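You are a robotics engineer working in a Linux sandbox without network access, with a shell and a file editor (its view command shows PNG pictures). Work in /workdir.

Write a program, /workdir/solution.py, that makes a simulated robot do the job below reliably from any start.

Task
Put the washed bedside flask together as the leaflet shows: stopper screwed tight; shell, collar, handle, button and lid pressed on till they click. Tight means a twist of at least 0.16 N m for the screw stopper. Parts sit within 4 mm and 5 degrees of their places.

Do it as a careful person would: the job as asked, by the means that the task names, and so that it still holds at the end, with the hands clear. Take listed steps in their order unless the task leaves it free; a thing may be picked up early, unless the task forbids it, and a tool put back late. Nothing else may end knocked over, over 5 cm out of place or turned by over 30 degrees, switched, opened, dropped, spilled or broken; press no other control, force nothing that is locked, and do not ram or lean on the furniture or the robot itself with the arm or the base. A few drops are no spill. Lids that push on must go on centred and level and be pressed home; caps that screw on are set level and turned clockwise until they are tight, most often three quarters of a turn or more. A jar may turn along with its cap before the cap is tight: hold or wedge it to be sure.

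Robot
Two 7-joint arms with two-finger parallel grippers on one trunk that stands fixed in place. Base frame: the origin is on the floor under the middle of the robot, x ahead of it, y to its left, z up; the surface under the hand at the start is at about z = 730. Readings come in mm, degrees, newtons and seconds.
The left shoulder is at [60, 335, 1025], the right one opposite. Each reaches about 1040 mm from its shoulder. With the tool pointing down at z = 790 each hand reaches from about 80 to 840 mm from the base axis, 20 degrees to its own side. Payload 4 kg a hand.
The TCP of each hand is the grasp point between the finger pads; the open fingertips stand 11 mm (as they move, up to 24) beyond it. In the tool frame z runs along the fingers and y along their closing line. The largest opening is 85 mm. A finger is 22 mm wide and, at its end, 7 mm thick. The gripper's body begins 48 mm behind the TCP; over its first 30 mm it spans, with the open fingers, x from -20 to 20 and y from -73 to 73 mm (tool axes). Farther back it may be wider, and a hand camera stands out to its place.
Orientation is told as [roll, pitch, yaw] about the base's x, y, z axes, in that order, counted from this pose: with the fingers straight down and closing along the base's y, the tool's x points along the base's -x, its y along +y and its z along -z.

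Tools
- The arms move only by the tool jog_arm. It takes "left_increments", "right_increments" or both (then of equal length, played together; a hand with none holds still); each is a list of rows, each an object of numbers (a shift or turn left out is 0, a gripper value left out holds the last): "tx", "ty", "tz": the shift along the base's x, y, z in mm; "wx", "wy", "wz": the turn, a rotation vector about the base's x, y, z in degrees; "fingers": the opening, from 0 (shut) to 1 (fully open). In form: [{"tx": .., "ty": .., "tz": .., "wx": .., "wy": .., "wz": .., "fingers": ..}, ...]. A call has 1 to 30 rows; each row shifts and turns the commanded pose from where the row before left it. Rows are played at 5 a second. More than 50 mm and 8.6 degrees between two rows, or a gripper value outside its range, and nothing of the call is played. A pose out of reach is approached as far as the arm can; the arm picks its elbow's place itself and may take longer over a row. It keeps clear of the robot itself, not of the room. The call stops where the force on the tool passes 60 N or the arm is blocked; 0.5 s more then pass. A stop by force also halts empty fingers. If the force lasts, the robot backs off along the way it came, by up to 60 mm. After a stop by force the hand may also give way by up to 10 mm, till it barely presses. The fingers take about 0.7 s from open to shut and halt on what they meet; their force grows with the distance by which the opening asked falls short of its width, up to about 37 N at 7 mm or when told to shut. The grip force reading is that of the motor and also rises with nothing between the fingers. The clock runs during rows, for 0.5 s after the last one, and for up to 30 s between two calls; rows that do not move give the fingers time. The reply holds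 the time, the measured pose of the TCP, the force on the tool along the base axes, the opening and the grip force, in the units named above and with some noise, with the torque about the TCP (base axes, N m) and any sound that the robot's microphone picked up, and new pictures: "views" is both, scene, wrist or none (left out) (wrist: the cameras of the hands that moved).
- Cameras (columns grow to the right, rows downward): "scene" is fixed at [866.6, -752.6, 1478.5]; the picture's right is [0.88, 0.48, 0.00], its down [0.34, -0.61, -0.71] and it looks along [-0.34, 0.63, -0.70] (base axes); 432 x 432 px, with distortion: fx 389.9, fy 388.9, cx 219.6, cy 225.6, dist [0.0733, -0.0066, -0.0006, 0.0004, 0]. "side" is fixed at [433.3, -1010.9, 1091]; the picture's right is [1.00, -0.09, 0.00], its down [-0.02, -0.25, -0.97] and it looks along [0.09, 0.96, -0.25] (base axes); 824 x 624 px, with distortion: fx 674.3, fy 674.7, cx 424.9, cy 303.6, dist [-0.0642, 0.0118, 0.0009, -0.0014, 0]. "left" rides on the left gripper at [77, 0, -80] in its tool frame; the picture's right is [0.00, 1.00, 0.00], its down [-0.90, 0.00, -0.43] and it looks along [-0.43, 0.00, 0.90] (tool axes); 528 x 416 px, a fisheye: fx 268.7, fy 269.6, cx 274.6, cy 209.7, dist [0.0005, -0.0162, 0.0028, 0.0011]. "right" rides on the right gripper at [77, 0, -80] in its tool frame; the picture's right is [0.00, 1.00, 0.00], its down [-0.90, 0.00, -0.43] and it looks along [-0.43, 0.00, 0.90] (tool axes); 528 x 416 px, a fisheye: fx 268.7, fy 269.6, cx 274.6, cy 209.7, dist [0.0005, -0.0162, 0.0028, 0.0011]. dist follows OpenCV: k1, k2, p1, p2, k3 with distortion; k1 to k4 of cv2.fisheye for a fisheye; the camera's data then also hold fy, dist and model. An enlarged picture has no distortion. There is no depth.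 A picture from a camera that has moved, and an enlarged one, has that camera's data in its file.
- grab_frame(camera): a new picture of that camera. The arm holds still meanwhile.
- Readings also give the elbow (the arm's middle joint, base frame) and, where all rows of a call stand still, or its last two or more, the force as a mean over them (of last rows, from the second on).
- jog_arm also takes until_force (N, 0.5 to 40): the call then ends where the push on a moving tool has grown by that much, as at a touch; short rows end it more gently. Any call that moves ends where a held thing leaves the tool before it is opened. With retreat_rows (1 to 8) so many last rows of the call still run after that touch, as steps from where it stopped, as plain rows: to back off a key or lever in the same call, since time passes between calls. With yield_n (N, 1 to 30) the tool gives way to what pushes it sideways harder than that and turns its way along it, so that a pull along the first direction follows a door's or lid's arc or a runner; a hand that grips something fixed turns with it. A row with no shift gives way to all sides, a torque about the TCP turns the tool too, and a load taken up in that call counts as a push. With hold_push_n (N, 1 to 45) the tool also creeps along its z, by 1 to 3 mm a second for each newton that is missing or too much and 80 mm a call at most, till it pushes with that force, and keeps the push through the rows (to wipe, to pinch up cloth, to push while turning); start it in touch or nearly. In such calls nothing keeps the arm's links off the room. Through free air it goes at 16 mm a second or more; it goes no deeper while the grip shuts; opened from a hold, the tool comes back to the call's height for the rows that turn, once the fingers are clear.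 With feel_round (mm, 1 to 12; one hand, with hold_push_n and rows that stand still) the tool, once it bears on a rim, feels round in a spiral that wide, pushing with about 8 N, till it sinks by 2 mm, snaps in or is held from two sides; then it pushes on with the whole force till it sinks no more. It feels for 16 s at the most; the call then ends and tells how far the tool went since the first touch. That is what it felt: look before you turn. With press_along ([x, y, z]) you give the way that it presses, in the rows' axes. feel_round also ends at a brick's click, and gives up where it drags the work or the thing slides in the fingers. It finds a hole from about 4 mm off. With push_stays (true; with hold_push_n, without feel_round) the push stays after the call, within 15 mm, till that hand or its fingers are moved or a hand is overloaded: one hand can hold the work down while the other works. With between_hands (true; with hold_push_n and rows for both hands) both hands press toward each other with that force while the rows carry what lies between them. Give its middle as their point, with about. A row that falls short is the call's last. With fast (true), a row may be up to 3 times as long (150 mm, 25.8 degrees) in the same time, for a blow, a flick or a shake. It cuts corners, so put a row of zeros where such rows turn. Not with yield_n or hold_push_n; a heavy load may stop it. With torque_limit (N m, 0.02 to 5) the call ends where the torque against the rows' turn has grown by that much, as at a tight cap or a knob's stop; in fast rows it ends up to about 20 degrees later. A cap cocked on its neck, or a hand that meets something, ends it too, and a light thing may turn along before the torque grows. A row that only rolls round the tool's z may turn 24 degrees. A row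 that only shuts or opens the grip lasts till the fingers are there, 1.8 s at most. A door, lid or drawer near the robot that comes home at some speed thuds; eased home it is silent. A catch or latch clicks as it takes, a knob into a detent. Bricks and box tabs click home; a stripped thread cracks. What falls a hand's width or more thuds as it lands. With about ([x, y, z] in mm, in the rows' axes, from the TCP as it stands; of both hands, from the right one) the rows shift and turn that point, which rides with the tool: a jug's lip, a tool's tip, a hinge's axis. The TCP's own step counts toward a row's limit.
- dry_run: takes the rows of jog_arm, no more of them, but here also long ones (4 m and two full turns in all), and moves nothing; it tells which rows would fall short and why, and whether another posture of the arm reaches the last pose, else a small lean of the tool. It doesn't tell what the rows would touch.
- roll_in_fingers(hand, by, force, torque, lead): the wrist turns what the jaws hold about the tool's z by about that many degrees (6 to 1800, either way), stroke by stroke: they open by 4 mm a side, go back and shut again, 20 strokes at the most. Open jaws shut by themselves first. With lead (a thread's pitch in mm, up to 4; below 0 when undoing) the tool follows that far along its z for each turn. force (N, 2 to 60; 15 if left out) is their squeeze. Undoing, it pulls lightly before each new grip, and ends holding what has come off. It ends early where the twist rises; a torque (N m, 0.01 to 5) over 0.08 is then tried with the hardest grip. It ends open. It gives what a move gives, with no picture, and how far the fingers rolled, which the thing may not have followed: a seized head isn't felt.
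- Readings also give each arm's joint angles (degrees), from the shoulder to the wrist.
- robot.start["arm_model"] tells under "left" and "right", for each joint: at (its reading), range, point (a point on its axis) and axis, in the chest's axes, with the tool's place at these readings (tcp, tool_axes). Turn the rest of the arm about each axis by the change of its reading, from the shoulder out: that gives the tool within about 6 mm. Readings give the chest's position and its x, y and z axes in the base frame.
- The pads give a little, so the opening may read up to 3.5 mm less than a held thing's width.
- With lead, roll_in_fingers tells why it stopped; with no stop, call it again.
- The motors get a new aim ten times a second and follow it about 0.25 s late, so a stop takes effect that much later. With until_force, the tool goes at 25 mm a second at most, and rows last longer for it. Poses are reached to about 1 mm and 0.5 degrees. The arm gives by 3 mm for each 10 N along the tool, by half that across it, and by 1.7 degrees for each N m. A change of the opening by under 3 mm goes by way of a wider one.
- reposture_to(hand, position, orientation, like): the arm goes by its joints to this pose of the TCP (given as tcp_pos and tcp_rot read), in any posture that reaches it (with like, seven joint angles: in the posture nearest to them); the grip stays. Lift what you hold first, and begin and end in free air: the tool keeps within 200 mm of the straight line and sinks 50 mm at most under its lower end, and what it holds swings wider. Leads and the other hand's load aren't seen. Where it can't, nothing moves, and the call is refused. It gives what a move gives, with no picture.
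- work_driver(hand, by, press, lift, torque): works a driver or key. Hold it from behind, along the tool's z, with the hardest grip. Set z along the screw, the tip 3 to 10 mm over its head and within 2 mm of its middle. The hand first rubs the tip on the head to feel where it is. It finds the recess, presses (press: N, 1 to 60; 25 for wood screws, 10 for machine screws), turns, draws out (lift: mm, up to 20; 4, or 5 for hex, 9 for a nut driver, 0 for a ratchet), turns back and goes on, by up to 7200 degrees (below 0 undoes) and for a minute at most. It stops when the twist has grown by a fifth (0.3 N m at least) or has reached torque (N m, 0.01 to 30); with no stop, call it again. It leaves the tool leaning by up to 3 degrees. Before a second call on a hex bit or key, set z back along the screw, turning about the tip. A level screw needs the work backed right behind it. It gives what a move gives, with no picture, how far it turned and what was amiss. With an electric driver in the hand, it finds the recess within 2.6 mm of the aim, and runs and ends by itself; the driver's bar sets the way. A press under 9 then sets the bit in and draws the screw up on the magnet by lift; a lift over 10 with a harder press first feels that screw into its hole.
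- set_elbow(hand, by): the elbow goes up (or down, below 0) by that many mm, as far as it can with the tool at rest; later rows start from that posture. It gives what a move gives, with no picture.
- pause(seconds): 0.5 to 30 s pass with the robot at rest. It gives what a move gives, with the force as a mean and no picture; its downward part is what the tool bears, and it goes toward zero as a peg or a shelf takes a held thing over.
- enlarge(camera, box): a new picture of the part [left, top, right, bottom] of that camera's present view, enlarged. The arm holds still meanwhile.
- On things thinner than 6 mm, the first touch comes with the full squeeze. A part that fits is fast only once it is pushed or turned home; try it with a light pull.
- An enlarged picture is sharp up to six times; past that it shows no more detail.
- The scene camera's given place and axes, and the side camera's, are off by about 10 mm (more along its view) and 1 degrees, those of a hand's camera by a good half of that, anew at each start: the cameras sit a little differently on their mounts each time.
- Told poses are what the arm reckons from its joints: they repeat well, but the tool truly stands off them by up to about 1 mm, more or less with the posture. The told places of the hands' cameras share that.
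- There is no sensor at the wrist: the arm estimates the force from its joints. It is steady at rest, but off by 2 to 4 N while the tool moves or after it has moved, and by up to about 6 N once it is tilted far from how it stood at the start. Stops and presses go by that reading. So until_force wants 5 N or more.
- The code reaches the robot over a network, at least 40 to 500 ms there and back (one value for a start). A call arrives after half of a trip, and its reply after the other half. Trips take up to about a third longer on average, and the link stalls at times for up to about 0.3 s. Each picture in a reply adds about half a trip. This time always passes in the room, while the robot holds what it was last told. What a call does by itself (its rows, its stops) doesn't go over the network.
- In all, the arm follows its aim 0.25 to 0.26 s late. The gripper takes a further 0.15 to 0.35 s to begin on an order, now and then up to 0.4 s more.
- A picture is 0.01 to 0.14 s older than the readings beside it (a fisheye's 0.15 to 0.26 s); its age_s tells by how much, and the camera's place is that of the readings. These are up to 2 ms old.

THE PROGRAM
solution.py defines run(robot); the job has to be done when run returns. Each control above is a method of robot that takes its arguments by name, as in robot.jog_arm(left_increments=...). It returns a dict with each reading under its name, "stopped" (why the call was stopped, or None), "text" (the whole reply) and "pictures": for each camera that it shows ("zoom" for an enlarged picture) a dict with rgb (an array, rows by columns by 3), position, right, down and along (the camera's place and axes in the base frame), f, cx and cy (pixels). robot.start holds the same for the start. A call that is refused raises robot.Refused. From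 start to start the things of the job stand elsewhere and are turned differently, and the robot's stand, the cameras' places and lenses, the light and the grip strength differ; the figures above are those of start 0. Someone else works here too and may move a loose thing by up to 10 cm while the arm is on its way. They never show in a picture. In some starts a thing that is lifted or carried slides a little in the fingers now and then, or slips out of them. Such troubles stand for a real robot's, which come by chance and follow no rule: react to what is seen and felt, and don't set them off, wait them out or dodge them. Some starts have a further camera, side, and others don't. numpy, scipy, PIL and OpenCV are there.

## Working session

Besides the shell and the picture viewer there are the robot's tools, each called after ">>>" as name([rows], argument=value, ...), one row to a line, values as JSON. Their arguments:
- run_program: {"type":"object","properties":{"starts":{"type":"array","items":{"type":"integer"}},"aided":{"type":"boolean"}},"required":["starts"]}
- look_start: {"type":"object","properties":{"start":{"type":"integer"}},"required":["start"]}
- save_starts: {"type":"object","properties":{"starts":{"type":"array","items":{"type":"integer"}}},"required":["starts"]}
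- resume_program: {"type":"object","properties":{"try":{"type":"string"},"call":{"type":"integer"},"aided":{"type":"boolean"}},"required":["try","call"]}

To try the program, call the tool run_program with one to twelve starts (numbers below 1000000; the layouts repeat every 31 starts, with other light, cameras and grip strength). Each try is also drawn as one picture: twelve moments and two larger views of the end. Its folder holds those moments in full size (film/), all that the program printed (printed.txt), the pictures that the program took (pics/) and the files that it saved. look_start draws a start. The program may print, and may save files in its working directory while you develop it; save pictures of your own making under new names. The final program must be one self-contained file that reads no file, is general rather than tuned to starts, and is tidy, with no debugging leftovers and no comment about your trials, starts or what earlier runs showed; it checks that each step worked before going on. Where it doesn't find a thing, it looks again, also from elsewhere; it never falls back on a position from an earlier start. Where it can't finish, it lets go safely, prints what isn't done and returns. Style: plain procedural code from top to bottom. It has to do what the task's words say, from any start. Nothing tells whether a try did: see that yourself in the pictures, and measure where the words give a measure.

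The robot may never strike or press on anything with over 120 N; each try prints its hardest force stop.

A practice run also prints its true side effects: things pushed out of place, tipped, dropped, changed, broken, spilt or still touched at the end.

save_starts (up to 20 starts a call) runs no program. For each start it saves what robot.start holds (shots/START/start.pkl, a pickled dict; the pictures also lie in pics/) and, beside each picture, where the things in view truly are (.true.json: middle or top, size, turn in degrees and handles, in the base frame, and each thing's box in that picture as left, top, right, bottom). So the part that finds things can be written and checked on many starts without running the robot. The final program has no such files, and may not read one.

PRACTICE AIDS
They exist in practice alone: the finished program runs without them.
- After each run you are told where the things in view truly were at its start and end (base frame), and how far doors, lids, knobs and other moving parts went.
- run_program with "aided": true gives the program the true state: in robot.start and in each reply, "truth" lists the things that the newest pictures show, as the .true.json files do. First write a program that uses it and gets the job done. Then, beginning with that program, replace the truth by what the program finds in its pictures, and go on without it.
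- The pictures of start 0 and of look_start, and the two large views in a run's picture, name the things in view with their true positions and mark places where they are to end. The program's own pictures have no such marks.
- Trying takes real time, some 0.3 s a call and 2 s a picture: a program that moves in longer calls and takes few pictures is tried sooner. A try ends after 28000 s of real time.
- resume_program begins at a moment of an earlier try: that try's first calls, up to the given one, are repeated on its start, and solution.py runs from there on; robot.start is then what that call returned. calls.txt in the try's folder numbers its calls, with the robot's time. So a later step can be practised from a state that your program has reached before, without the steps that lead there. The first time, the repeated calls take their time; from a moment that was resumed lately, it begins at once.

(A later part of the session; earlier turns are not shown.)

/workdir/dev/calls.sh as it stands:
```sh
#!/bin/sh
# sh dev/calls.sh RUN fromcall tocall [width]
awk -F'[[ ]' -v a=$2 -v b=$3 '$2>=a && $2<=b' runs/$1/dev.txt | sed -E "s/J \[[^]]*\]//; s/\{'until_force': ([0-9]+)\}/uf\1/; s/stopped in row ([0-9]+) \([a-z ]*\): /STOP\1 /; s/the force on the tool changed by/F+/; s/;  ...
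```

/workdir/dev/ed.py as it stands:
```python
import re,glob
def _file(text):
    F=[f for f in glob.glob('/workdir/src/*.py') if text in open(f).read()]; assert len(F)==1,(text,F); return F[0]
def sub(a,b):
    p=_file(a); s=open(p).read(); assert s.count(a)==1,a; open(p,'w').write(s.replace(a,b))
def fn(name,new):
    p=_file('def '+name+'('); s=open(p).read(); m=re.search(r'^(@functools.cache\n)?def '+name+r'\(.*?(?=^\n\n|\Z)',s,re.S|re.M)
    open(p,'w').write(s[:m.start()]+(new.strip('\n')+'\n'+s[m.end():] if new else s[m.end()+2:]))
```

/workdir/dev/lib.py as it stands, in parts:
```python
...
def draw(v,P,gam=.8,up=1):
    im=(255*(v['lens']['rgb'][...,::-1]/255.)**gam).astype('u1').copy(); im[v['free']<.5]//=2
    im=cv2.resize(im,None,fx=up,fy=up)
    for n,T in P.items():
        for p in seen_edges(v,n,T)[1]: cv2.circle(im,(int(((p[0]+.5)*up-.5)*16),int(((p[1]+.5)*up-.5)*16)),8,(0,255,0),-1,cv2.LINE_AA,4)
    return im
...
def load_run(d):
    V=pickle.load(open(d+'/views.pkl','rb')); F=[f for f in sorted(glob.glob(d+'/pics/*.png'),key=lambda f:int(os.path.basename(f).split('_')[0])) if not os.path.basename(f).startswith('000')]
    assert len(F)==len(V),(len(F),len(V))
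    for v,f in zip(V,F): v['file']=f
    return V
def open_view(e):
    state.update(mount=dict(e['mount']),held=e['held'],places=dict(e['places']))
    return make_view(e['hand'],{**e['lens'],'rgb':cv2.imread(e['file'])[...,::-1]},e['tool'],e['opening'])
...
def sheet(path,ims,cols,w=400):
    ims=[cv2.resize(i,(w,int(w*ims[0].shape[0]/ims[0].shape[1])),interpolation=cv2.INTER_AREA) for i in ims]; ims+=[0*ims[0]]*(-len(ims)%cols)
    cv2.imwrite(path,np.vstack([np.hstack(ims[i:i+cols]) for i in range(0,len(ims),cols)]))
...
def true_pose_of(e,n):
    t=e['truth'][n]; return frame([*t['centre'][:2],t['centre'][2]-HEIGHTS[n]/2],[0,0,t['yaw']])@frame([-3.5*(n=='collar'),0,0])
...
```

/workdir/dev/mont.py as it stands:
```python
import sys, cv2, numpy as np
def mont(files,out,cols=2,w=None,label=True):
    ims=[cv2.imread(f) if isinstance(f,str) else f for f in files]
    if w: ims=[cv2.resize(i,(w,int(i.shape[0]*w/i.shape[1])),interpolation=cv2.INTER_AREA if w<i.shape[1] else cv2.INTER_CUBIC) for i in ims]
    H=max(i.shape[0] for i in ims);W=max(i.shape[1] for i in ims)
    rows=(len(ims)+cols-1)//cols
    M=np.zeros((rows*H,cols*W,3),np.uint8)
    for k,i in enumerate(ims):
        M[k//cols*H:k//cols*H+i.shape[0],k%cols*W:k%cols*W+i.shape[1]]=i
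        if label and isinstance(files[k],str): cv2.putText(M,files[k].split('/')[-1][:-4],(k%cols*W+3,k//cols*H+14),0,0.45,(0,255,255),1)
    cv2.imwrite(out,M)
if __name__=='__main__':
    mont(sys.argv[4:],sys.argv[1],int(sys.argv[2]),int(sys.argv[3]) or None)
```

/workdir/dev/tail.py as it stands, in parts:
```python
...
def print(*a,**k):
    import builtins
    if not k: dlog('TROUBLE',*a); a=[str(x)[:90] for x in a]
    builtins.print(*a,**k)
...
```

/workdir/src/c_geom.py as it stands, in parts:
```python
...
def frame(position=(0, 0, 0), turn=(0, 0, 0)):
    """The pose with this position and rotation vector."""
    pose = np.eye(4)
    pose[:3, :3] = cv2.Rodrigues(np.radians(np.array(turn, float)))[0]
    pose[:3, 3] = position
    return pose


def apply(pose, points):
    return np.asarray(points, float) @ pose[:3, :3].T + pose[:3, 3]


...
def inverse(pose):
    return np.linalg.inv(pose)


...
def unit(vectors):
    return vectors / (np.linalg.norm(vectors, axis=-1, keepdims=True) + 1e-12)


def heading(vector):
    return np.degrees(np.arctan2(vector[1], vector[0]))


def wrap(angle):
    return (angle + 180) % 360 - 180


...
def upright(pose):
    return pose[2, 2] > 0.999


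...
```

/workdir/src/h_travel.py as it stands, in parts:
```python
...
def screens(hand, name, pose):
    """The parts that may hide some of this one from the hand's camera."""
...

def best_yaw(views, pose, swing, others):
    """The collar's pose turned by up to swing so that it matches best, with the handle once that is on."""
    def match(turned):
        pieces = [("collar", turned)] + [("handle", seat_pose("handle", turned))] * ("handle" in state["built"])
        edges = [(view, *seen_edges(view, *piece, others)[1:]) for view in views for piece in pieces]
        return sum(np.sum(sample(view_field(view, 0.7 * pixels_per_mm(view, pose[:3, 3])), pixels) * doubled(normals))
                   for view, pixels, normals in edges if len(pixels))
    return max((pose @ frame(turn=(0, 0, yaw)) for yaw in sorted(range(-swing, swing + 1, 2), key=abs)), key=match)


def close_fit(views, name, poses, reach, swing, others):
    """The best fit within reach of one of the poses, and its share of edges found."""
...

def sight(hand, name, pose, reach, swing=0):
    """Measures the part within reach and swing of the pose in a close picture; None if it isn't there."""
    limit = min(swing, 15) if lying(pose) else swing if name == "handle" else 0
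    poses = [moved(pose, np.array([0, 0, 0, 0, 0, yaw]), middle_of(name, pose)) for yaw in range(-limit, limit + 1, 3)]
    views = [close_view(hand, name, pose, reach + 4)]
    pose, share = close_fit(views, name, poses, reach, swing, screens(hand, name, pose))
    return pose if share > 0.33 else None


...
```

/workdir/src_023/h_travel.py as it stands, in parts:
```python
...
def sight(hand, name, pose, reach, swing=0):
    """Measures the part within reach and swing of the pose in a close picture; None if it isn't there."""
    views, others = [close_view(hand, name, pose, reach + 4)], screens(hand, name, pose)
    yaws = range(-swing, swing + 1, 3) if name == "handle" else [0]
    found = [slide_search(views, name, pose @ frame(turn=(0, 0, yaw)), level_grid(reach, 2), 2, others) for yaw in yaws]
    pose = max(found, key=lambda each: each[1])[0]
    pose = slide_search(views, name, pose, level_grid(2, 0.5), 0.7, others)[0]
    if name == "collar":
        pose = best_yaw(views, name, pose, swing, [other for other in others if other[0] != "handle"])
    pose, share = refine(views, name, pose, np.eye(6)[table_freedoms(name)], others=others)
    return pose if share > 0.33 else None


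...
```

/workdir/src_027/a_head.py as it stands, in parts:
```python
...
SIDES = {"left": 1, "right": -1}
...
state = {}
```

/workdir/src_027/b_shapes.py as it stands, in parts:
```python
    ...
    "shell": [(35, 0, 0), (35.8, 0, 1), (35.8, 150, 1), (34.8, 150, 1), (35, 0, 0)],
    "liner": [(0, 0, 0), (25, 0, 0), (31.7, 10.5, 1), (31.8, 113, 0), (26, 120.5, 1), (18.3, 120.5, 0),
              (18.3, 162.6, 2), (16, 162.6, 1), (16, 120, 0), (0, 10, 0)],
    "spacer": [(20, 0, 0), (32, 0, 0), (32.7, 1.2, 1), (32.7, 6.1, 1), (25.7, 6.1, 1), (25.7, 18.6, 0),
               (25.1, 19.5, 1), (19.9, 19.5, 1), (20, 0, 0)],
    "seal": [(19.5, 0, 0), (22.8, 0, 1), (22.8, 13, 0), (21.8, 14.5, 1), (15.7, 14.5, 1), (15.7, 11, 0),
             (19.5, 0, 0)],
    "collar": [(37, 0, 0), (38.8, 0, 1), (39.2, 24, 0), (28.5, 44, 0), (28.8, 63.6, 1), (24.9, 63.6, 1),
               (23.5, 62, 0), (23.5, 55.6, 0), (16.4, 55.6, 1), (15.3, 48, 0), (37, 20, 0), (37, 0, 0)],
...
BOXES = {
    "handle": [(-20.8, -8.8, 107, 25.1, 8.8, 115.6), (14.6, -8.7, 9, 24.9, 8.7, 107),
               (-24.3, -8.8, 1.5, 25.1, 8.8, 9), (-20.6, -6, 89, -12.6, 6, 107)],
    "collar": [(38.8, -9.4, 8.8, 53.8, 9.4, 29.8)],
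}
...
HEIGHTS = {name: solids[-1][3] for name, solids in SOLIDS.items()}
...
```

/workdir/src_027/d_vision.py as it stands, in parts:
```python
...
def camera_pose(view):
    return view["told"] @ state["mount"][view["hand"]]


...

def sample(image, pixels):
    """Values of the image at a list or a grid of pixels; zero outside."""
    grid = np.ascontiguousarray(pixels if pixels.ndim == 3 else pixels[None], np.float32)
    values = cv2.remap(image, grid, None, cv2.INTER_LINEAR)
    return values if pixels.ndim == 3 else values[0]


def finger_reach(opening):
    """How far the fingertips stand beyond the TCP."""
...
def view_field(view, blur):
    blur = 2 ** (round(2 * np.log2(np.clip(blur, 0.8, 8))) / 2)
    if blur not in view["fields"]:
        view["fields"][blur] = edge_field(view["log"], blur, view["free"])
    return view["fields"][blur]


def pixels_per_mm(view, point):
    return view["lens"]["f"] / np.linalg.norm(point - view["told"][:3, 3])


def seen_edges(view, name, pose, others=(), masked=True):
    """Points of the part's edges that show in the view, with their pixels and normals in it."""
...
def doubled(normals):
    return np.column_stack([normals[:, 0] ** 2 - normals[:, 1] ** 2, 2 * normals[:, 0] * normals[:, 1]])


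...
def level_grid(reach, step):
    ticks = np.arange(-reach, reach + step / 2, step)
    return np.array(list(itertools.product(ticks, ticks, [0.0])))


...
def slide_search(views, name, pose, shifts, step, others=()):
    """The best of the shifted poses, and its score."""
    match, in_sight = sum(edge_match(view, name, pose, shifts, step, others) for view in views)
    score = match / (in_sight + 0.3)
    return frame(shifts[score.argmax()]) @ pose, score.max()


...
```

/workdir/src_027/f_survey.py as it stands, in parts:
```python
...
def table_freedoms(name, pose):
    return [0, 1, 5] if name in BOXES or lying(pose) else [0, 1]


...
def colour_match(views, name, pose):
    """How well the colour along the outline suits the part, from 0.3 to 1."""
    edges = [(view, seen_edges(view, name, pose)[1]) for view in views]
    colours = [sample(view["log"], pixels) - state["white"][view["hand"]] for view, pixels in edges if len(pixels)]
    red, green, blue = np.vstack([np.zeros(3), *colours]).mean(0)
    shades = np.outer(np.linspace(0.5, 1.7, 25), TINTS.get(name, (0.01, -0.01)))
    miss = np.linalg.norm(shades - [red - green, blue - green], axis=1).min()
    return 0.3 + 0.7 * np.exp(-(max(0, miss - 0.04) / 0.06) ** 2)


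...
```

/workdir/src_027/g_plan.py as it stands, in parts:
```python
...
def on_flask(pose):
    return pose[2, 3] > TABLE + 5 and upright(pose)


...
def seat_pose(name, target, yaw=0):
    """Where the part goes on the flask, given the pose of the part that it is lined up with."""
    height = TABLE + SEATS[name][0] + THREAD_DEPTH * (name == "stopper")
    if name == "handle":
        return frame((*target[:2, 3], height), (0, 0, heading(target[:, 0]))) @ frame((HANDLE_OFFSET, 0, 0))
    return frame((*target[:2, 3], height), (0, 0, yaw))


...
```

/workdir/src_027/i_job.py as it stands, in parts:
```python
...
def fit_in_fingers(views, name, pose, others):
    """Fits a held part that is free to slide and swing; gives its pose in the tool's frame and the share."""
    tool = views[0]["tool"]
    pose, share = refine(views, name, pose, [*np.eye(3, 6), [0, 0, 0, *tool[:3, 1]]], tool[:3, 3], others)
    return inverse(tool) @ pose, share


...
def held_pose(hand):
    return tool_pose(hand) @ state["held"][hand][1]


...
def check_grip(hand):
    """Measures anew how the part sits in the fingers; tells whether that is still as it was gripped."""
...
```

```bash
cd /workdir && grep -n "=====" runs/027_start11/dev.txt | tail -14 | cut -c1-60 | tr '\n' ' '; echo; n=$(grep "===== fasten stopper" runs/027_start11/dev.txt | head -1 | sed -E 's/\[([0-9]+) .*/\1/'); sh dev/calls.sh 027_start11 $((n+8)) $((n+52)) 150 | grep -v "set [lr]"
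```

```text
323:[285 549s] ===== search_flask 328:[292 566s] ===== button 346:[308 623s] ===== search_flask 350:[314 634s] ===== button 368:[330 692s] ===== search_flask 372:[336 703s] ===== button 431:[393 803s] ===== search_flask 436:[400 820s] ===== button 456:[418 880s] ===== search_flask 462:[426 898s] ===== button 481:[443 961s] ===== search_flask 488:[452 977s] ===== button 508:[470 1038s] ===== search_flask 513:[477 1052s] ===== button 
[209 412s] jog r 7 [335.8,75.7,983.1] [0.1,0.1,-23.9] F [-1.6,0.7,-0.7] Tz 0.11 op 62.4 0.0 
[210 414s] jog r 3 [335.8,75.5,983.5] [0.1,0.0,-23.9] F [-1.0,-0.2,-0.6] Tz 0.08 op 45.6 34.3 
[211 415s] jog r 25 {'torque_limit': 0.24} [335.8,75.5,983.3] [0.1,0.1,-41.0] F [0.4,-0.8,0.3] Tz 0.09 op 45.6 34.2 STOP3 the torque grew by the amoun
[212 418s] jog r 9 [335.6,75.4,983.0] [0.1,0.0,-67.9] F [0.3,-0.3,-1.4] Tz 0.1 op 45.6 34.3 
[213 419s] pause Tz 0.45 0.1 F [-0.9,1.5,1.3] [-0.2,-0.4,-1.0] 719.0
[214 420s] pause Tz 0.46 0.14 F [-0.9,1.4,1.2] [-0.3,-0.2,-1.1] 719.0
[215 421s] pause Tz 0.47 0.13 F [-1.0,1.4,1.4] [-0.1,-0.4,-1.1] 719.0
[216 422s] pause Tz 0.47 0.13 F [-1.0,1.5,1.3] [-0.1,-0.3,-1.3] 719.0
[217 424s] jog r 3 [335.6,75.4,983.1] [0.1,0.1,-67.9] F [0.0,0.2,0.2] Tz 0.08 op 57.5 0.1 
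[218 425s] pause Tz 0.5 0.09 F [-1.3,1.4,1.3] [-0.8,0.1,-0.1] 719.0
[219 426s] pause Tz 0.51 0.1 F [-1.4,1.4,1.3] [-0.4,-0.3,-0.2] 719.0
[220 427s] pause Tz 0.5 0.09 F [-1.4,1.3,1.2] [-0.6,0.0,-0.6] 719.0
[221 428s] pause Tz 0.5 0.08 F [-1.3,1.3,1.2] [-0.4,-0.3,-0.5] 719.0
[222 430s] jog r 8 [335.8,75.5,982.9] [0.1,0.1,-24.1] F [0.2,-0.2,-1.8] Tz 0.08 op 57.5 0.0 
[223 432s] jog r 3 [335.9,75.5,983.1] [0.1,0.1,-24.1] F [0.0,0.9,-0.8] Tz 0.09 op 45.6 35.1 
[224 437s] jog r 25 {'torque_limit': 0.24} [335.5,75.4,981.9] [0.0,0.0,-120.5] F [0.0,0.3,-1.0] Tz 0.04 op 45.6 34.2 STOP14 the torque grew by the amo
[225 439s] jog r 9 [335.3,75.4,981.6] [0.0,0.1,-147.0] F [1.2,-0.5,0.3] Tz 0.19 op 45.6 33.9 
[226 440s] pause Tz 0.55 0.2 F [-1.2,1.0,1.7] [1.1,-0.6,0.2] 482.0
[227 442s] pause Tz 0.56 0.18 F [-1.2,1.1,1.7] [1.3,-0.2,-0.1] 482.0
[228 443s] pause Tz 0.55 0.2 F [-1.2,0.9,1.8] [1.5,0.2,0.2] 482.0
[229 444s] pause Tz 0.58 0.2 F [-1.2,1.0,1.7] [1.3,0.3,-0.3] 482.0
[230 445s] jog r 3 [335.3,75.4,981.7] [0.0,0.1,-147.0] F [0.5,-0.3,0.3] Tz 0.25 op 57.5 0.0 
[231 447s] pause Tz 0.57 0.23 F [-1.4,1.1,1.5] [0.1,-0.2,0.6] 482.0
[232 448s] pause Tz 0.57 0.24 F [-1.5,1.1,1.5] [0.4,0.1,0.5] 482.0
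[233 449s] pause Tz 0.56 0.24 F [-1.3,1.1,1.5] [0.8,0.2,0.1] 482.0
[234 450s] pause Tz 0.55 0.23 F [-1.4,1.1,1.6] [0.3,-0.2,0.0] 482.0
[235 454s] jog r 18 [336.0,75.6,982.0] [-0.1,0.0,-23.7] F [-1.5,0.2,-0.7] Tz 0.2 op 57.5 0.1 
[236 456s] jog r 3 [336.0,75.5,982.3] [-0.1,0.0,-23.8] F [-0.2,-0.5,-1.0] Tz 0.14 op 45.1 34.9 
[237 463s] jog r 25 {'torque_limit': 0.24} [335.5,75.7,980.3] [-0.1,-0.1,136.1] F [-0.7,0.7,2.2] Tz 0.0 op 45.1 34.3 
[238 465s] jog r 3 [335.9,74.9,979.1] [-0.1,-0.1,136.1] F [0.8,0.5,-1.5] Tz -0.03 op 58.4 0.0 
[239 471s] jog r 28 [336.0,75.5,979.2] [0.1,0.1,-23.9] F [0.6,-1.5,-0.9] Tz 0.06 op 58.4 0.0 
[240 472s] jog r 3 [335.9,75.6,979.5] [0.2,0.1,-23.9] F [-0.3,-2.0,-0.4] Tz 0.0 op 45.6 34.6 
[241 475s] jog r 25 {'torque_limit': 0.24} [335.8,75.5,978.9] [0.1,0.1,-76.2] F [-0.4,-0.5,0.9] Tz 0.15 op 45.6 34.4 STOP7 the torque grew by the amou
[242 478s] jog r 9 [335.8,75.5,978.4] [0.1,0.1,-103.0] F [0.6,-0.4,-1.1] Tz 0.26 op 45.6 34.6 
[243 479s] pause Tz 0.43 0.25 F [-0.5,0.8,1.5] [0.1,-0.2,-0.7] 401.0
[244 480s] pause Tz 0.47 0.25 F [-0.6,0.9,1.6] [0.1,-0.1,-0.8] 401.0
[245 481s] pause Tz 0.44 0.25 F [-0.5,0.9,1.5] [0.0,0.2,-1.0] 401.0
[246 482s] pause Tz 0.45 0.26 F [-0.4,0.9,1.4] [-0.1,0.1,-0.9] 401.0
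[247 484s] jog r 3 [335.8,75.5,978.4] [0.1,0.1,-103.0] F [-0.9,0.6,-0.2] Tz 0.23 op 58.8 0.0 
[248 485s] pause Tz 0.44 0.23 F [-0.5,0.7,1.6] [-1.0,0.9,-0.7] 401.0
[249 486s] pause Tz 0.45 0.19 F [-0.6,0.8,1.7] [-1.0,1.2,-0.5] 401.0
[250 487s] pause Tz 0.43 0.2 F [-0.4,0.9,1.7] [-1.4,0.3,-0.1] 401.0
[251 488s] pause Tz 0.44 0.21 F [-0.5,0.9,1.7] [-0.9,-0.2,-0.4] 401.0
[252 491s] jog r 12 [335.7,75.5,978.6] [0.1,0.1,-23.8] F [-1.7,-0.4,0.0] Tz 0.13 op 58.8 0.0 
[253 493s] jog r 3 [335.8,75.6,978.8] [0.1,0.1,-23.8] F [-1.0,0.2,0.1] Tz 0.18 op 45.6 34.7 
```

```bash
cd /workdir && export OPENBLAS_NUM_THREADS=1 && python - <<'E'
exec(open('dev/ed.py').read())
sub('(39.2, 24, 0)','(39.3, 25.5, 0)')
sub('(31.8, 113, 0)','(31.7, 112, 0)')
sub('(32.7, 1.2, 1), (32.7, 6.1, 1)','(32.7, 1.2, 1), (32.9, 6.1, 1)')
sub('(22.8, 13, 0), (21.8, 14.5, 1)','(22.9, 13, 0), (22, 14.5, 1)')
sub('''def sight(hand, name, pose, reach, swing=0):''','''def correct_depth(view, name, pose, others):
    """Shifts the camera's mount along its view, so that a part on the table shows nearer to its true size."""
    camera = camera_pose(view)
    ray = unit(apply(pose, [0, 0, HEIGHTS[name]]) - camera[:3, 3])
    shifts = np.vstack([level_grid(2, 0.5) + depth * ray for depth in range(-5, 6)])
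    free, share = refine([view], name, slide_search([view], name, pose, shifts, 0.7, others)[0],
                         np.eye(6)[[2, *table_freedoms(name, pose)]], others=others)
    nearer = np.clip((pose - free)[2, 3] / camera[2, 2], -4, 4) * (share > 0.55)
    state["mount"][view["hand"]] = state["mount"][view["hand"]] @ frame((0, 0, 0.6 * nearer))


def sight(hand, name, pose, reach, swing=0):''')
sub('''    views = [close_view(hand, name, pose, reach + 4)]
    pose, share = close_fit(views, name, poses, reach, swing, screens(hand, name, pose))
''','''    views, others = [close_view(hand, name, pose, reach + 4)], screens(hand, name, pose)
    pose, share = close_fit(views, name, poses, reach, swing, others)
    if upright(pose) and not on_flask(pose) and name != "handle":
        correct_depth(views[0], name, pose, others)
        pose, share = close_fit(views, name, [pose], 2, 4, others)
''')
E
cat > dev/q37.py <<'E'
# replays sight / gripped / check_grip on recorded views with the present code
exec(open('/workdir/dev/lib.py').read())
np.set_printoptions(precision=1)
_ref=refine
def refine(*a,**k):
    r=_ref(*a,**k); L.append(r); return r
for d in sys.argv[1:]:
    M=None; E=[]; notes=[]
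    for e in load_run(d):
        by=e.get('by',[]); n=e['name']; h=e['hand']
        if not n or n not in e['truth'] or not {'sight','take','check_grip'}&set(by): continue
        v=open_view(e); M=M or dict(e['mount']); state['mount']=M; T=true_pose_of(e,n); L=[]
        close_view=lambda *a,**k:v; tool_pose=lambda h:e['tool']
        state['built']=[k for k,p in e['places'].items() if on_flask(p) and k!=n]
        tilt=e['truth'][n].get('tilt'); err=lambda p:apply(p,[3.5*(n=='collar'),0,HEIGHTS[n]/2])-e['truth'][n]['centre']
        if 'check_grip' in by:
            state['held']={h:(n,G)}; r=check_grip(h); G=state['held'][h][1]; x=err(held_pose(h))
            if not r or np.linalg.norm(x[:2])>2.5 or tilt>2: notes.append(f"{e['n']}:{n} {'firm' if r else 'SLID'} {max(s for _,s in L):.2f} err{x} tilt{tilt}")
        elif 'sight' in by:
            if np.linalg.norm((T-e['pose'])[:3,3])>14 or tilt>5:
                if sight(h,n,e['pose'],14,30) is not None and np.linalg.norm(err(L[-1][0]))>4: notes.append(f"{e['n']}:{n} FALSE {L[-1][1]:.2f}")
                continue
            P=e['pose'] if n not in BOXES else frame(e['pose'][:3,3],(0,0,heading(T[:,0])+5))
            r=sight(h,n,P,*((14,180 if n=='collar' else 45) if 'take' in by else (20,30) if 'find_flask' in by else (4,6))); p,s=L[-1]; x=err(p); dy=abs(wrap(heading(p[:,0])-heading(T[:,0])))*(n in BOXES)
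            E.append([np.linalg.norm(x[:2]),s])
            if s<.5 or E[-1][0]>2.5 or dy>2: notes.append(f"{e['n']}:{n} {s:.2f} err{x[:2]} dyaw{dy:.0f}")
        else:
            o=screens(h,n,e['pose']); g,s=close_fit([v],n,[e['pose']],4,6,o); G=inverse(e['tool'])@(g if s>.33 else e['pose']); state['as gripped']=fit_in_fingers([v],n,e['tool']@G,o)[0]
            if s<.5: notes.append(f"{e['n']}:{n} gripped {s:.2f}")
    E=np.array(E); print(d[5:],'err,share',*E.mean(0).round(2),'dz',*[round((inverse(e['mount'][h])@M[h])[2,3],1) for h in SIDES],'|',' | '.join(notes),flush=True)
E
(python dev/q37.py runs/027_start1[0246] runs/025_start1 > v/qa.txt 2>&1 & python dev/q37.py runs/027_start1[1357] runs/025_start20 > v/qb.txt 2>&1; wait); cut -c1-900 v/qa.txt v/qb.txt
```

```text
027_start10 err,share 1.19 0.79 dz 0.5 -1.1 | 161:handle firm 0.85 err[ 1.5 -2.2 -0.7] tilt0 | 176:handle 0.78 err[-0.2  2.6] dyaw0 | 185:handle SLID 0.73 err[-0.3  1.4  0.6] tilt3 | 187:handle SLID 0.73 err[-0.3  1.  -4.5] tilt2
027_start12 err,share 0.73 0.8 dz 0.4 0.9 | 
027_start14 err,share 0.71 0.74 dz 3.3 0.6 | 63:liner 0.48 err[-0.1 -0.5] dyaw0 | 235:liner gripped 0.46
027_start16 err,share 0.6 0.78 dz 1.8 0.1 | 
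Traceback (most recent call last):
  File "/workdir/dev/q37.py", line 17, in <module>
    state['held']={h:(n,G)}; r=check_grip(h); G=state['held'][h][1]; x=err(held_pose(h))
                               ~~~~~~~~~~^^^
  File "src/i_job.py", line 97, in check_grip
    now, share = max((fit_in_fingers(views, name, guess, others) for guess in guesses),
                 ~~~^^^^^^^^^^^^^^^^^^^^^^^^^^^^^^^^^^^^^^^^^^^^^^^^^^^^^^^^^^^^^^^^^^^
  File "src/i_job.py", line 97, in <genexpr>
    now, share = max((fit_in_fingers(views, name, guess, others) for guess in guesses),
                      ~~~~~~~~~~~~~~^^^^^^^^^^^^^^^^^^^^^^^^^^^^
  File "src/i_job.py", line 45, in fit_in_fingers
    pose, share = refine(views, name, pose, [*np.eye(3, 6), [0, 0, 0, *tool[:3, 1]]], tool[:3, 3], others)
                  ~~~~~~^^^^^^^^^^^^^^^^^^^^^^^^^^^^^^^^^^^^^^^^^^^^^^^^^^^^^^^^^^^^^^^^^^^^^^^^^^^^^^^^^^
  File "/workdir/dev/q37.py", line 6, in refine
    r=_ref(*a,**k); L.append(r); return r
  File "src/d_vision.py", line 175, in refine
    points, pixels, normals = seen_edges(view, name, pose, others)
                              ~~~~~~~~~~^^^^^^^^^^^^^^^^^^^^^^^^^^
  File "src/d_vision.py", line 99, in seen_edges
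    keep &= sample(view["free"], pixels) > 0.9
            ~~~~~~^^^^^^^^^^^^^^^^^^^^^^
  File "src/d_vision.py", line 25, in sample
    values = cv2.remap(image, grid, None, cv2.INTER_LINEAR)
cv2.error: OpenCV(4.12.0) /io/opencv/modules/imgproc/src/imgwarp.cpp:1703: error: (-215:Assertion failed) !_map1.empty() in function 'remap'

027_start11 err,share 0.56 0.8 dz 1.8 1.1 | 89:spacer SLID 0.81 err[0.2 0.4 0.3] tilt0 | 438:button SLID 0.84 err[ 0.7 -0.4  0.2] tilt1 | 465:button SLID 0.84 err[-0.2  1.1  0.1] tilt0 | 487:button SLID 0.82 err[-1.2  0.7  0.8] tilt0 | 490:button SLID 0.86 err[ 1.   0.9 -2.3] tilt0
027_start13 err,share 1.09 0.79 dz 0.9 1.0 | 114:collar 0.68 err[-3.6 -5.3] dyaw121 | 175:collar 0.72 err[-1.   0.5] dyaw17 | 212:stopper SLID 0.87 err[ 0.2  1.1 -0.2] tilt4 | 214:stopper SLID 0.85 err[-0.5  1.2  0.4] tilt0 | 293:lid SLID 0.85 err[ 0.4 -0.5 -0.3] tilt3 | 295:lid SLID 0.91 err[-0.5  0.  -2.9] tilt0
027_start15 err,share 0.75 0.76 dz -0.4 0.6 | 52:shell firm 0.65 err[-2.9 -0.4 -0.4] tilt0 | 158:handle firm 0.78 err[ 1.4  2.4 -0.7] tilt0
027_start17 err,share 0.75 0.78 dz 0.1 0.0 | 136:shell 0.45 err[ 1.  -4.9] dyaw0
025_start20 err,share 0.75 0.79 dz 0.6 -0.0 | 39:cushion SLID 0.73 err[1.2 0.2 0.7] tilt0 | 55:shell SLID 0.37 err[  0.6 -15.6  94.8] tilt0 | 73:liner SLID 0.37 err[  1.4 -17.6 118.1] tilt0 | 91:spacer SLID 0.75 err[ 0.7 -0.3  7. ] tilt0 | 107:seal SLID 0.31 err[ 0.5  1.8 -3.4] tilt0 | 109:seal SLID 0.43 err[ -1.9 -11.3  10.2] tilt0 | 122:seal SLID 0.86 err[ 3.3 -9.9 36.4] tilt0 | 138:collar SLID 0.35 err[11.7  0.6 80.7] tilt0 | 140:collar SLID 0.34 err[ -2.7 -11.1  79.9] tilt0 | 153:collar SLID 0.33 err[10.5  0.  80.3] tilt0 | 155:collar SLID 0.34 err[ -3.  -10.2  80.7] tilt0 | 168:collar SLID 0.33 err[10.6  0.2 80.1] tilt0 | 170:collar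 SLID 0.33 err[ -2.6 -10.6  80.3] tilt0 | 183:collar SLID 0.30 err[10.9  0.3 80.8] tilt0 | 197:shell 0.58 err[-1.4  3.6] dyaw0 | 220:handle SLID 0.45 err[-37.8  -0.9 143. ] tilt0 | 234:handle SLID 0.39 err[ -0.6  -6.9 151.2] tilt0 | 252:strainer SLID 0.47
```

```bash
cd /workdir && export OPENBLAS_NUM_THREADS=1 && python - <<'E'
exec(open('dev/lib.py').read())
ims=[]
for d,k in (('027_start13',114),('027_start13',175),('027_start17',136),('025_start20',197)):
    e=[e for e in load_run('runs/'+d) if e['n']==k][0]; v=open_view(e); n=e['name']; h=e['hand']; T=true_pose_of(e,n)
    close_view=lambda *a,**k:v; tool_pose=lambda h:e['tool']; state['built']=[k for k,p in e['places'].items() if on_flask(p) and k!=n]
    p=sight(h,n,e['pose'],14,180 if k==114 else 30); print(e['by'],heading(e['pose'][:,0]).round(),heading(T[:,0]).round(),heading(p[:,0]).round(),(p-T)[:3,3])
    im=draw(v,{})
    for q in seen_edges(v,n,p,screens(h,n,p))[1]: cv2.circle(im,tuple(np.int32(q)),1,(0,255,0),-1)
    ims.append(im)
sheet('v/a.png',ims,4,420)
E
```

```text
['fit', 'take', 'sight'] 92.0 91.0 91.0 [-0.68  0.06 -0.2 ]
['insert', 'find_flask', 'sight'] 105.0 105.0 124.0 [ 0.02  0.56 -0.2 ]
['insert', 'find_flask', 'sight'] -30.0 35.0 -30.0 [ 1.03 -4.91  0.  ]
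['side_grip', 'find_flask', 'sight'] 15.0 -130.0 15.0 [-1.41  3.62  0.  ]
```

View /workdir/v/a.png

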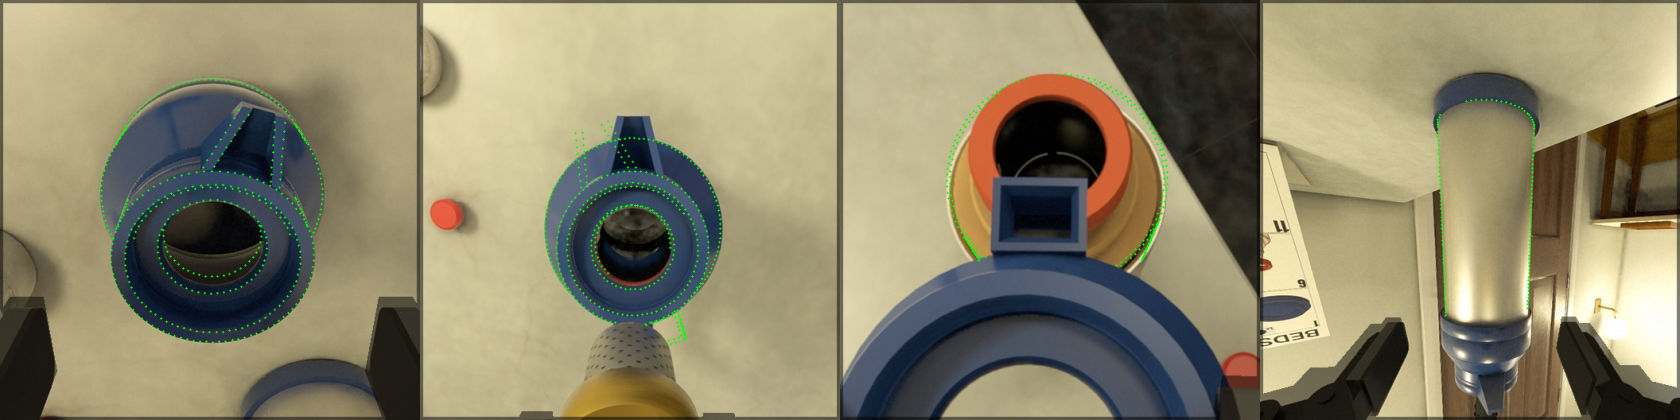

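```bash
cd /workdir && export OPENBLAS_NUM_THREADS=1 && python - <<'E'
exec(open('dev/lib.py').read())
for d,k in (('027_start13',114),('027_start13',175)):
    e=[e for e in load_run('runs/'+d) if e['n']==k][0]; v=open_view(e); n=e['name']; h=e['hand']; T=true_pose_of(e,n)
    tool_pose=lambda h:e['tool']; o=[x for x in screens(h,n,T) if x[0]!='handle']
    T=refine([v],n,T,np.eye(6)[:2],others=o)[0]; out=[]
    for y in [*range(-24,25,6),120]:
        t=T@frame(turn=(0,0,y)); r=[]
        for piece in [('collar',t),('handle',seat_pose('handle',t))][:1+(k==175)]:
            _,px,no=seen_edges(v,*piece,o); r.append(f"{np.sum(sample(view_field(v,.7*pixels_per_mm(v,T[:3,3])),px)*doubled(no)) if len(px) else 0:.0f}/{len(px)}")
        out.append(f'{y}:'+'+'.join(r))
    print(*out)
D={}
for d in sorted(glob.glob('runs/02[57]_start*')):
    if not os.path.exists(d+'/views.pkl'): continue
    for e in pickle.load(open(d+'/views.pkl','rb')):
        if e['name']=='shell' and e['held'] and list(e['held'].values())[0][0]=='collar' and 'seal' in e['truth'] and 'shell' in e['truth']:
            D[d]=np.linalg.norm(np.subtract(e['truth']['seal']['centre'],e['truth']['shell']['centre'])[:2]).round(1)
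print(*D.values())
E
```

```text
-24:238/459 -18:235/445 -12:237/437 -6:238/431 0:259/432 6:241/432 12:237/433 18:234/431 24:234/431 120:247/509
-24:212/440+-15/238 -18:213/431+-16/223 -12:213/410+-1/62 -6:215/402+-6/42 0:236/398+-7/34 6:217/402+-5/43 12:212/410+-8/63 18:221/434+16/228 24:216/444+-12/241 120:209/447+-5/270
2.2 0.0 1.0 1.0 1.4 1.4 2.0 1.4 0.0 1.0 2.0
```

```bash
cd /workdir && export OPENBLAS_NUM_THREADS=1 && python - <<'E'
exec(open('dev/ed.py').read())
fn('sample','''def sample(image, pixels):
    """Values of the image at a list or a grid of pixels; zero outside."""
    if not pixels.size:
        return np.zeros(pixels.shape[:-1] + image.shape[2:])
    grid = np.ascontiguousarray(pixels if pixels.ndim == 3 else pixels[None], np.float32)
    values = cv2.remap(image, grid, None, cv2.INTER_LINEAR)
    return values if pixels.ndim == 3 else values[0]
''')
sub(' for view, pixels in edges if len(pixels)]',' for view, pixels in edges]')
fn('best_yaw','''def evidence(view, name, pose, others):
    """How strongly the picture speaks for the pose: edges that show count for it, and missing ones against."""
    _, pixels, normals = seen_edges(view, name, pose, others)
    field = view_field(view, 0.7 * pixels_per_mm(view, pose[:3, 3]))
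    return np.sum((sample(field, pixels) * doubled(normals)).sum(1) - 0.2)


def best_yaw(views, pose, swing, others):
    """The collar's pose turned by up to swing so that it matches best, with the handle once that is on."""
    def match(turned):
        pieces = [("collar", turned)] + [("handle", seat_pose("handle", turned))] * ("handle" in state["built"])
        return sum(evidence(view, *piece, others) for view in views for piece in pieces)
    return max((pose @ frame(turn=(0, 0, yaw)) for yaw in range(-swing, swing + 1, 2)), key=match)
''')
E
cat > dev/q38.py <<'E'
exec(open('/workdir/dev/lib.py').read())
out=[]
for d in sys.argv[1:]:
    for e in load_run(d):
        by=e.get('by',[]); n=e['name']; h=e['hand']
        if n not in('collar','shell') or n not in e['truth'] or 'sight' not in by or 'side_grip' in by or e['truth'][n].get('tilt'): continue
        v=open_view(e); T=true_pose_of(e,n); tool_pose=lambda h:e['tool']; state['built']=[k for k,p in e['places'].items() if on_flask(p) and k!=n]; o=screens(h,n,e['pose'])
        if n=='collar':
            p,s=close_fit([v],n,[frame(e['pose'][:3,3],(0,0,heading(T[:,0])+np.random.uniform(-20,20)))],14,180,o); dy=wrap(heading(p[:,0])-heading(T[:,0]))
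            out.append(abs(dy))
            if abs(dy)>2.5: print(d[5:],e['n'],by[:2],state['built'][-1:],'dyaw',round(dy),round(s,2))
        elif 'seal' in state['built']:
            print(d[5:],e['n'],*[f'{np.linalg.norm((p-T)[:2,3]):.1f}/{s:.2f}' for p,s in [(e['pose'],0)]+[close_fit([v],n,[e['pose']],r,0,o) for r in (1,20)]])
print(len(out),np.median(out))
E
(python dev/q38.py runs/027_start1[0246] runs/025_start{1,5,9} > v/qa.txt 2>&1 & python dev/q38.py runs/027_start1[1357] > v/qb.txt 2>&1; wait); cut -c1-200 v/qa.txt v/qb.txt
```

```text
027_start10 123 0.8/0.00 0.5/0.60 0.5/0.57
027_start12 144 0.7/0.00 0.5/0.75 0.5/0.75
027_start16 158 0.6/0.00 0.2/0.70 0.2/0.70
025_start1 238 0.6/0.00 1.0/0.88 1.0/0.88
025_start5 139 2.0/0.00 0.5/0.80 0.5/0.80
025_start9 153 1.6/0.00 0.7/0.66 0.7/0.66
43 0.22559058709560986
027_start11 125 1.3/0.00 0.4/0.65 0.4/0.65
027_start13 121 0.9/0.00 0.5/0.84 0.5/0.84
027_start15 123 0.3/0.00 0.7/0.62 0.7/0.62
027_start17 136 0.9/0.00 3.2/0.49 5.0/0.44
027_start17 146 5.1/0.00 1.7/0.59 1.7/0.58
29 0.4271052771925099
```

```bash
cd /workdir && export OPENBLAS_NUM_THREADS=1; grep -E "^\[(89|438|465|487|490) .*GRIP" runs/027_start11/dev.txt | cut -c1-150; sed "s/state\['held'\]={h:(n,G)}; r=check_grip(h);/state['held']={h:(n,G)}; r=check_grip(h); r or print(e['n'],n,'G',G[:3,3],'first',state['as gripped'][:3,3],turn_of(state['as gripped']@inverse(G))[1].round(1),*[((inverse(e['tool'])@p)[:3,3].round(1).tolist(),float(turn_of(inverse(e['tool'])@p@inverse(G))[1].round(1)),round(float(s),2)) for p,s in L[:2]]);/" dev/q37.py > v/q.py; python v/q.py runs/027_start11 | cut -c1-220 | head -5
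```

```text
[89 188s] GRIP spacer firm [0.89, 0.89, 0.89, 0.89, 0.56] d [-1.4 -0.6 -0. ] -0.0 err [ 1.3  0.8 -1.8] dyaw -0.0 tilt 0 z [957.0, 978.0]
[438 951s] GRIP button SLID [0.82, 0.82, 0.82, 0.82] d [-0.4 -0.2  5.1] -0.0 err [ 0.4 -0.6 -0. ] dyaw -0.0 tilt 1 z [755.0, 777.0]
[465 1029s] GRIP button SLID [0.82, 0.82, 0.82, 0.82] d [-0.5  0.2  2.2] -0.0 err [ 0.1  1.4 -0.1] dyaw -0.0 tilt 0 z [758.0, 780.0]
[487 1103s] GRIP button SLID [0.78, 0.78, 0.78, 0.78] d [0.7 0.1 2.8] -0.2 err [-0.7  0.5  0.5] dyaw -0.0 tilt 0 z [995.0, 1017.0]
[490 1111s] GRIP button SLID [0.84, 0.84, 0.84, 0.84] d [ 0. -0.  3.] -0.1 err [ 0.3  0.6 -3. ] dyaw -0.0 tilt 0 z [760.0, 782.0]
89 spacer G [ 0.   0.2 30.2] first [ 0.1  0.2 30.2] 0.1 ([-0.4, -0.2, 28.1], 0.1, 0.81) ([-0.4, -0.2, 28.1], 0.1, 0.81)
438 button G [ 0.6  0.2 36.9] first [-0.9  0.3 38.5] 0.4 ([-1.2, 0.1, 43.5], 0.3, 0.84) ([-1.2, 0.1, 43.5], 0.3, 0.84)
465 button G [ 0.2  0.5 37. ] first [-0.1  0.1 38.1] 0.3 ([-0.6, 0.2, 40.2], 0.3, 0.84) ([-0.6, 0.2, 40.2], 0.3, 0.84)
487 button G [ 0.2  0.1 37.4] first [-1.1 -0.  39.2] 0.4 ([-0.1, 0.1, 41.6], -0.0, 0.79) ([-0.2, 0.1, 41.7], -0.0, 0.82)
490 button G [ 1.1  0.2 39.9] first [-1.1 -0.  39.2] 0.8 ([-0.9, -0.1, 41.9], 0.6, 0.86) ([-0.9, -0.1, 42.0], 0.6, 0.86)
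```

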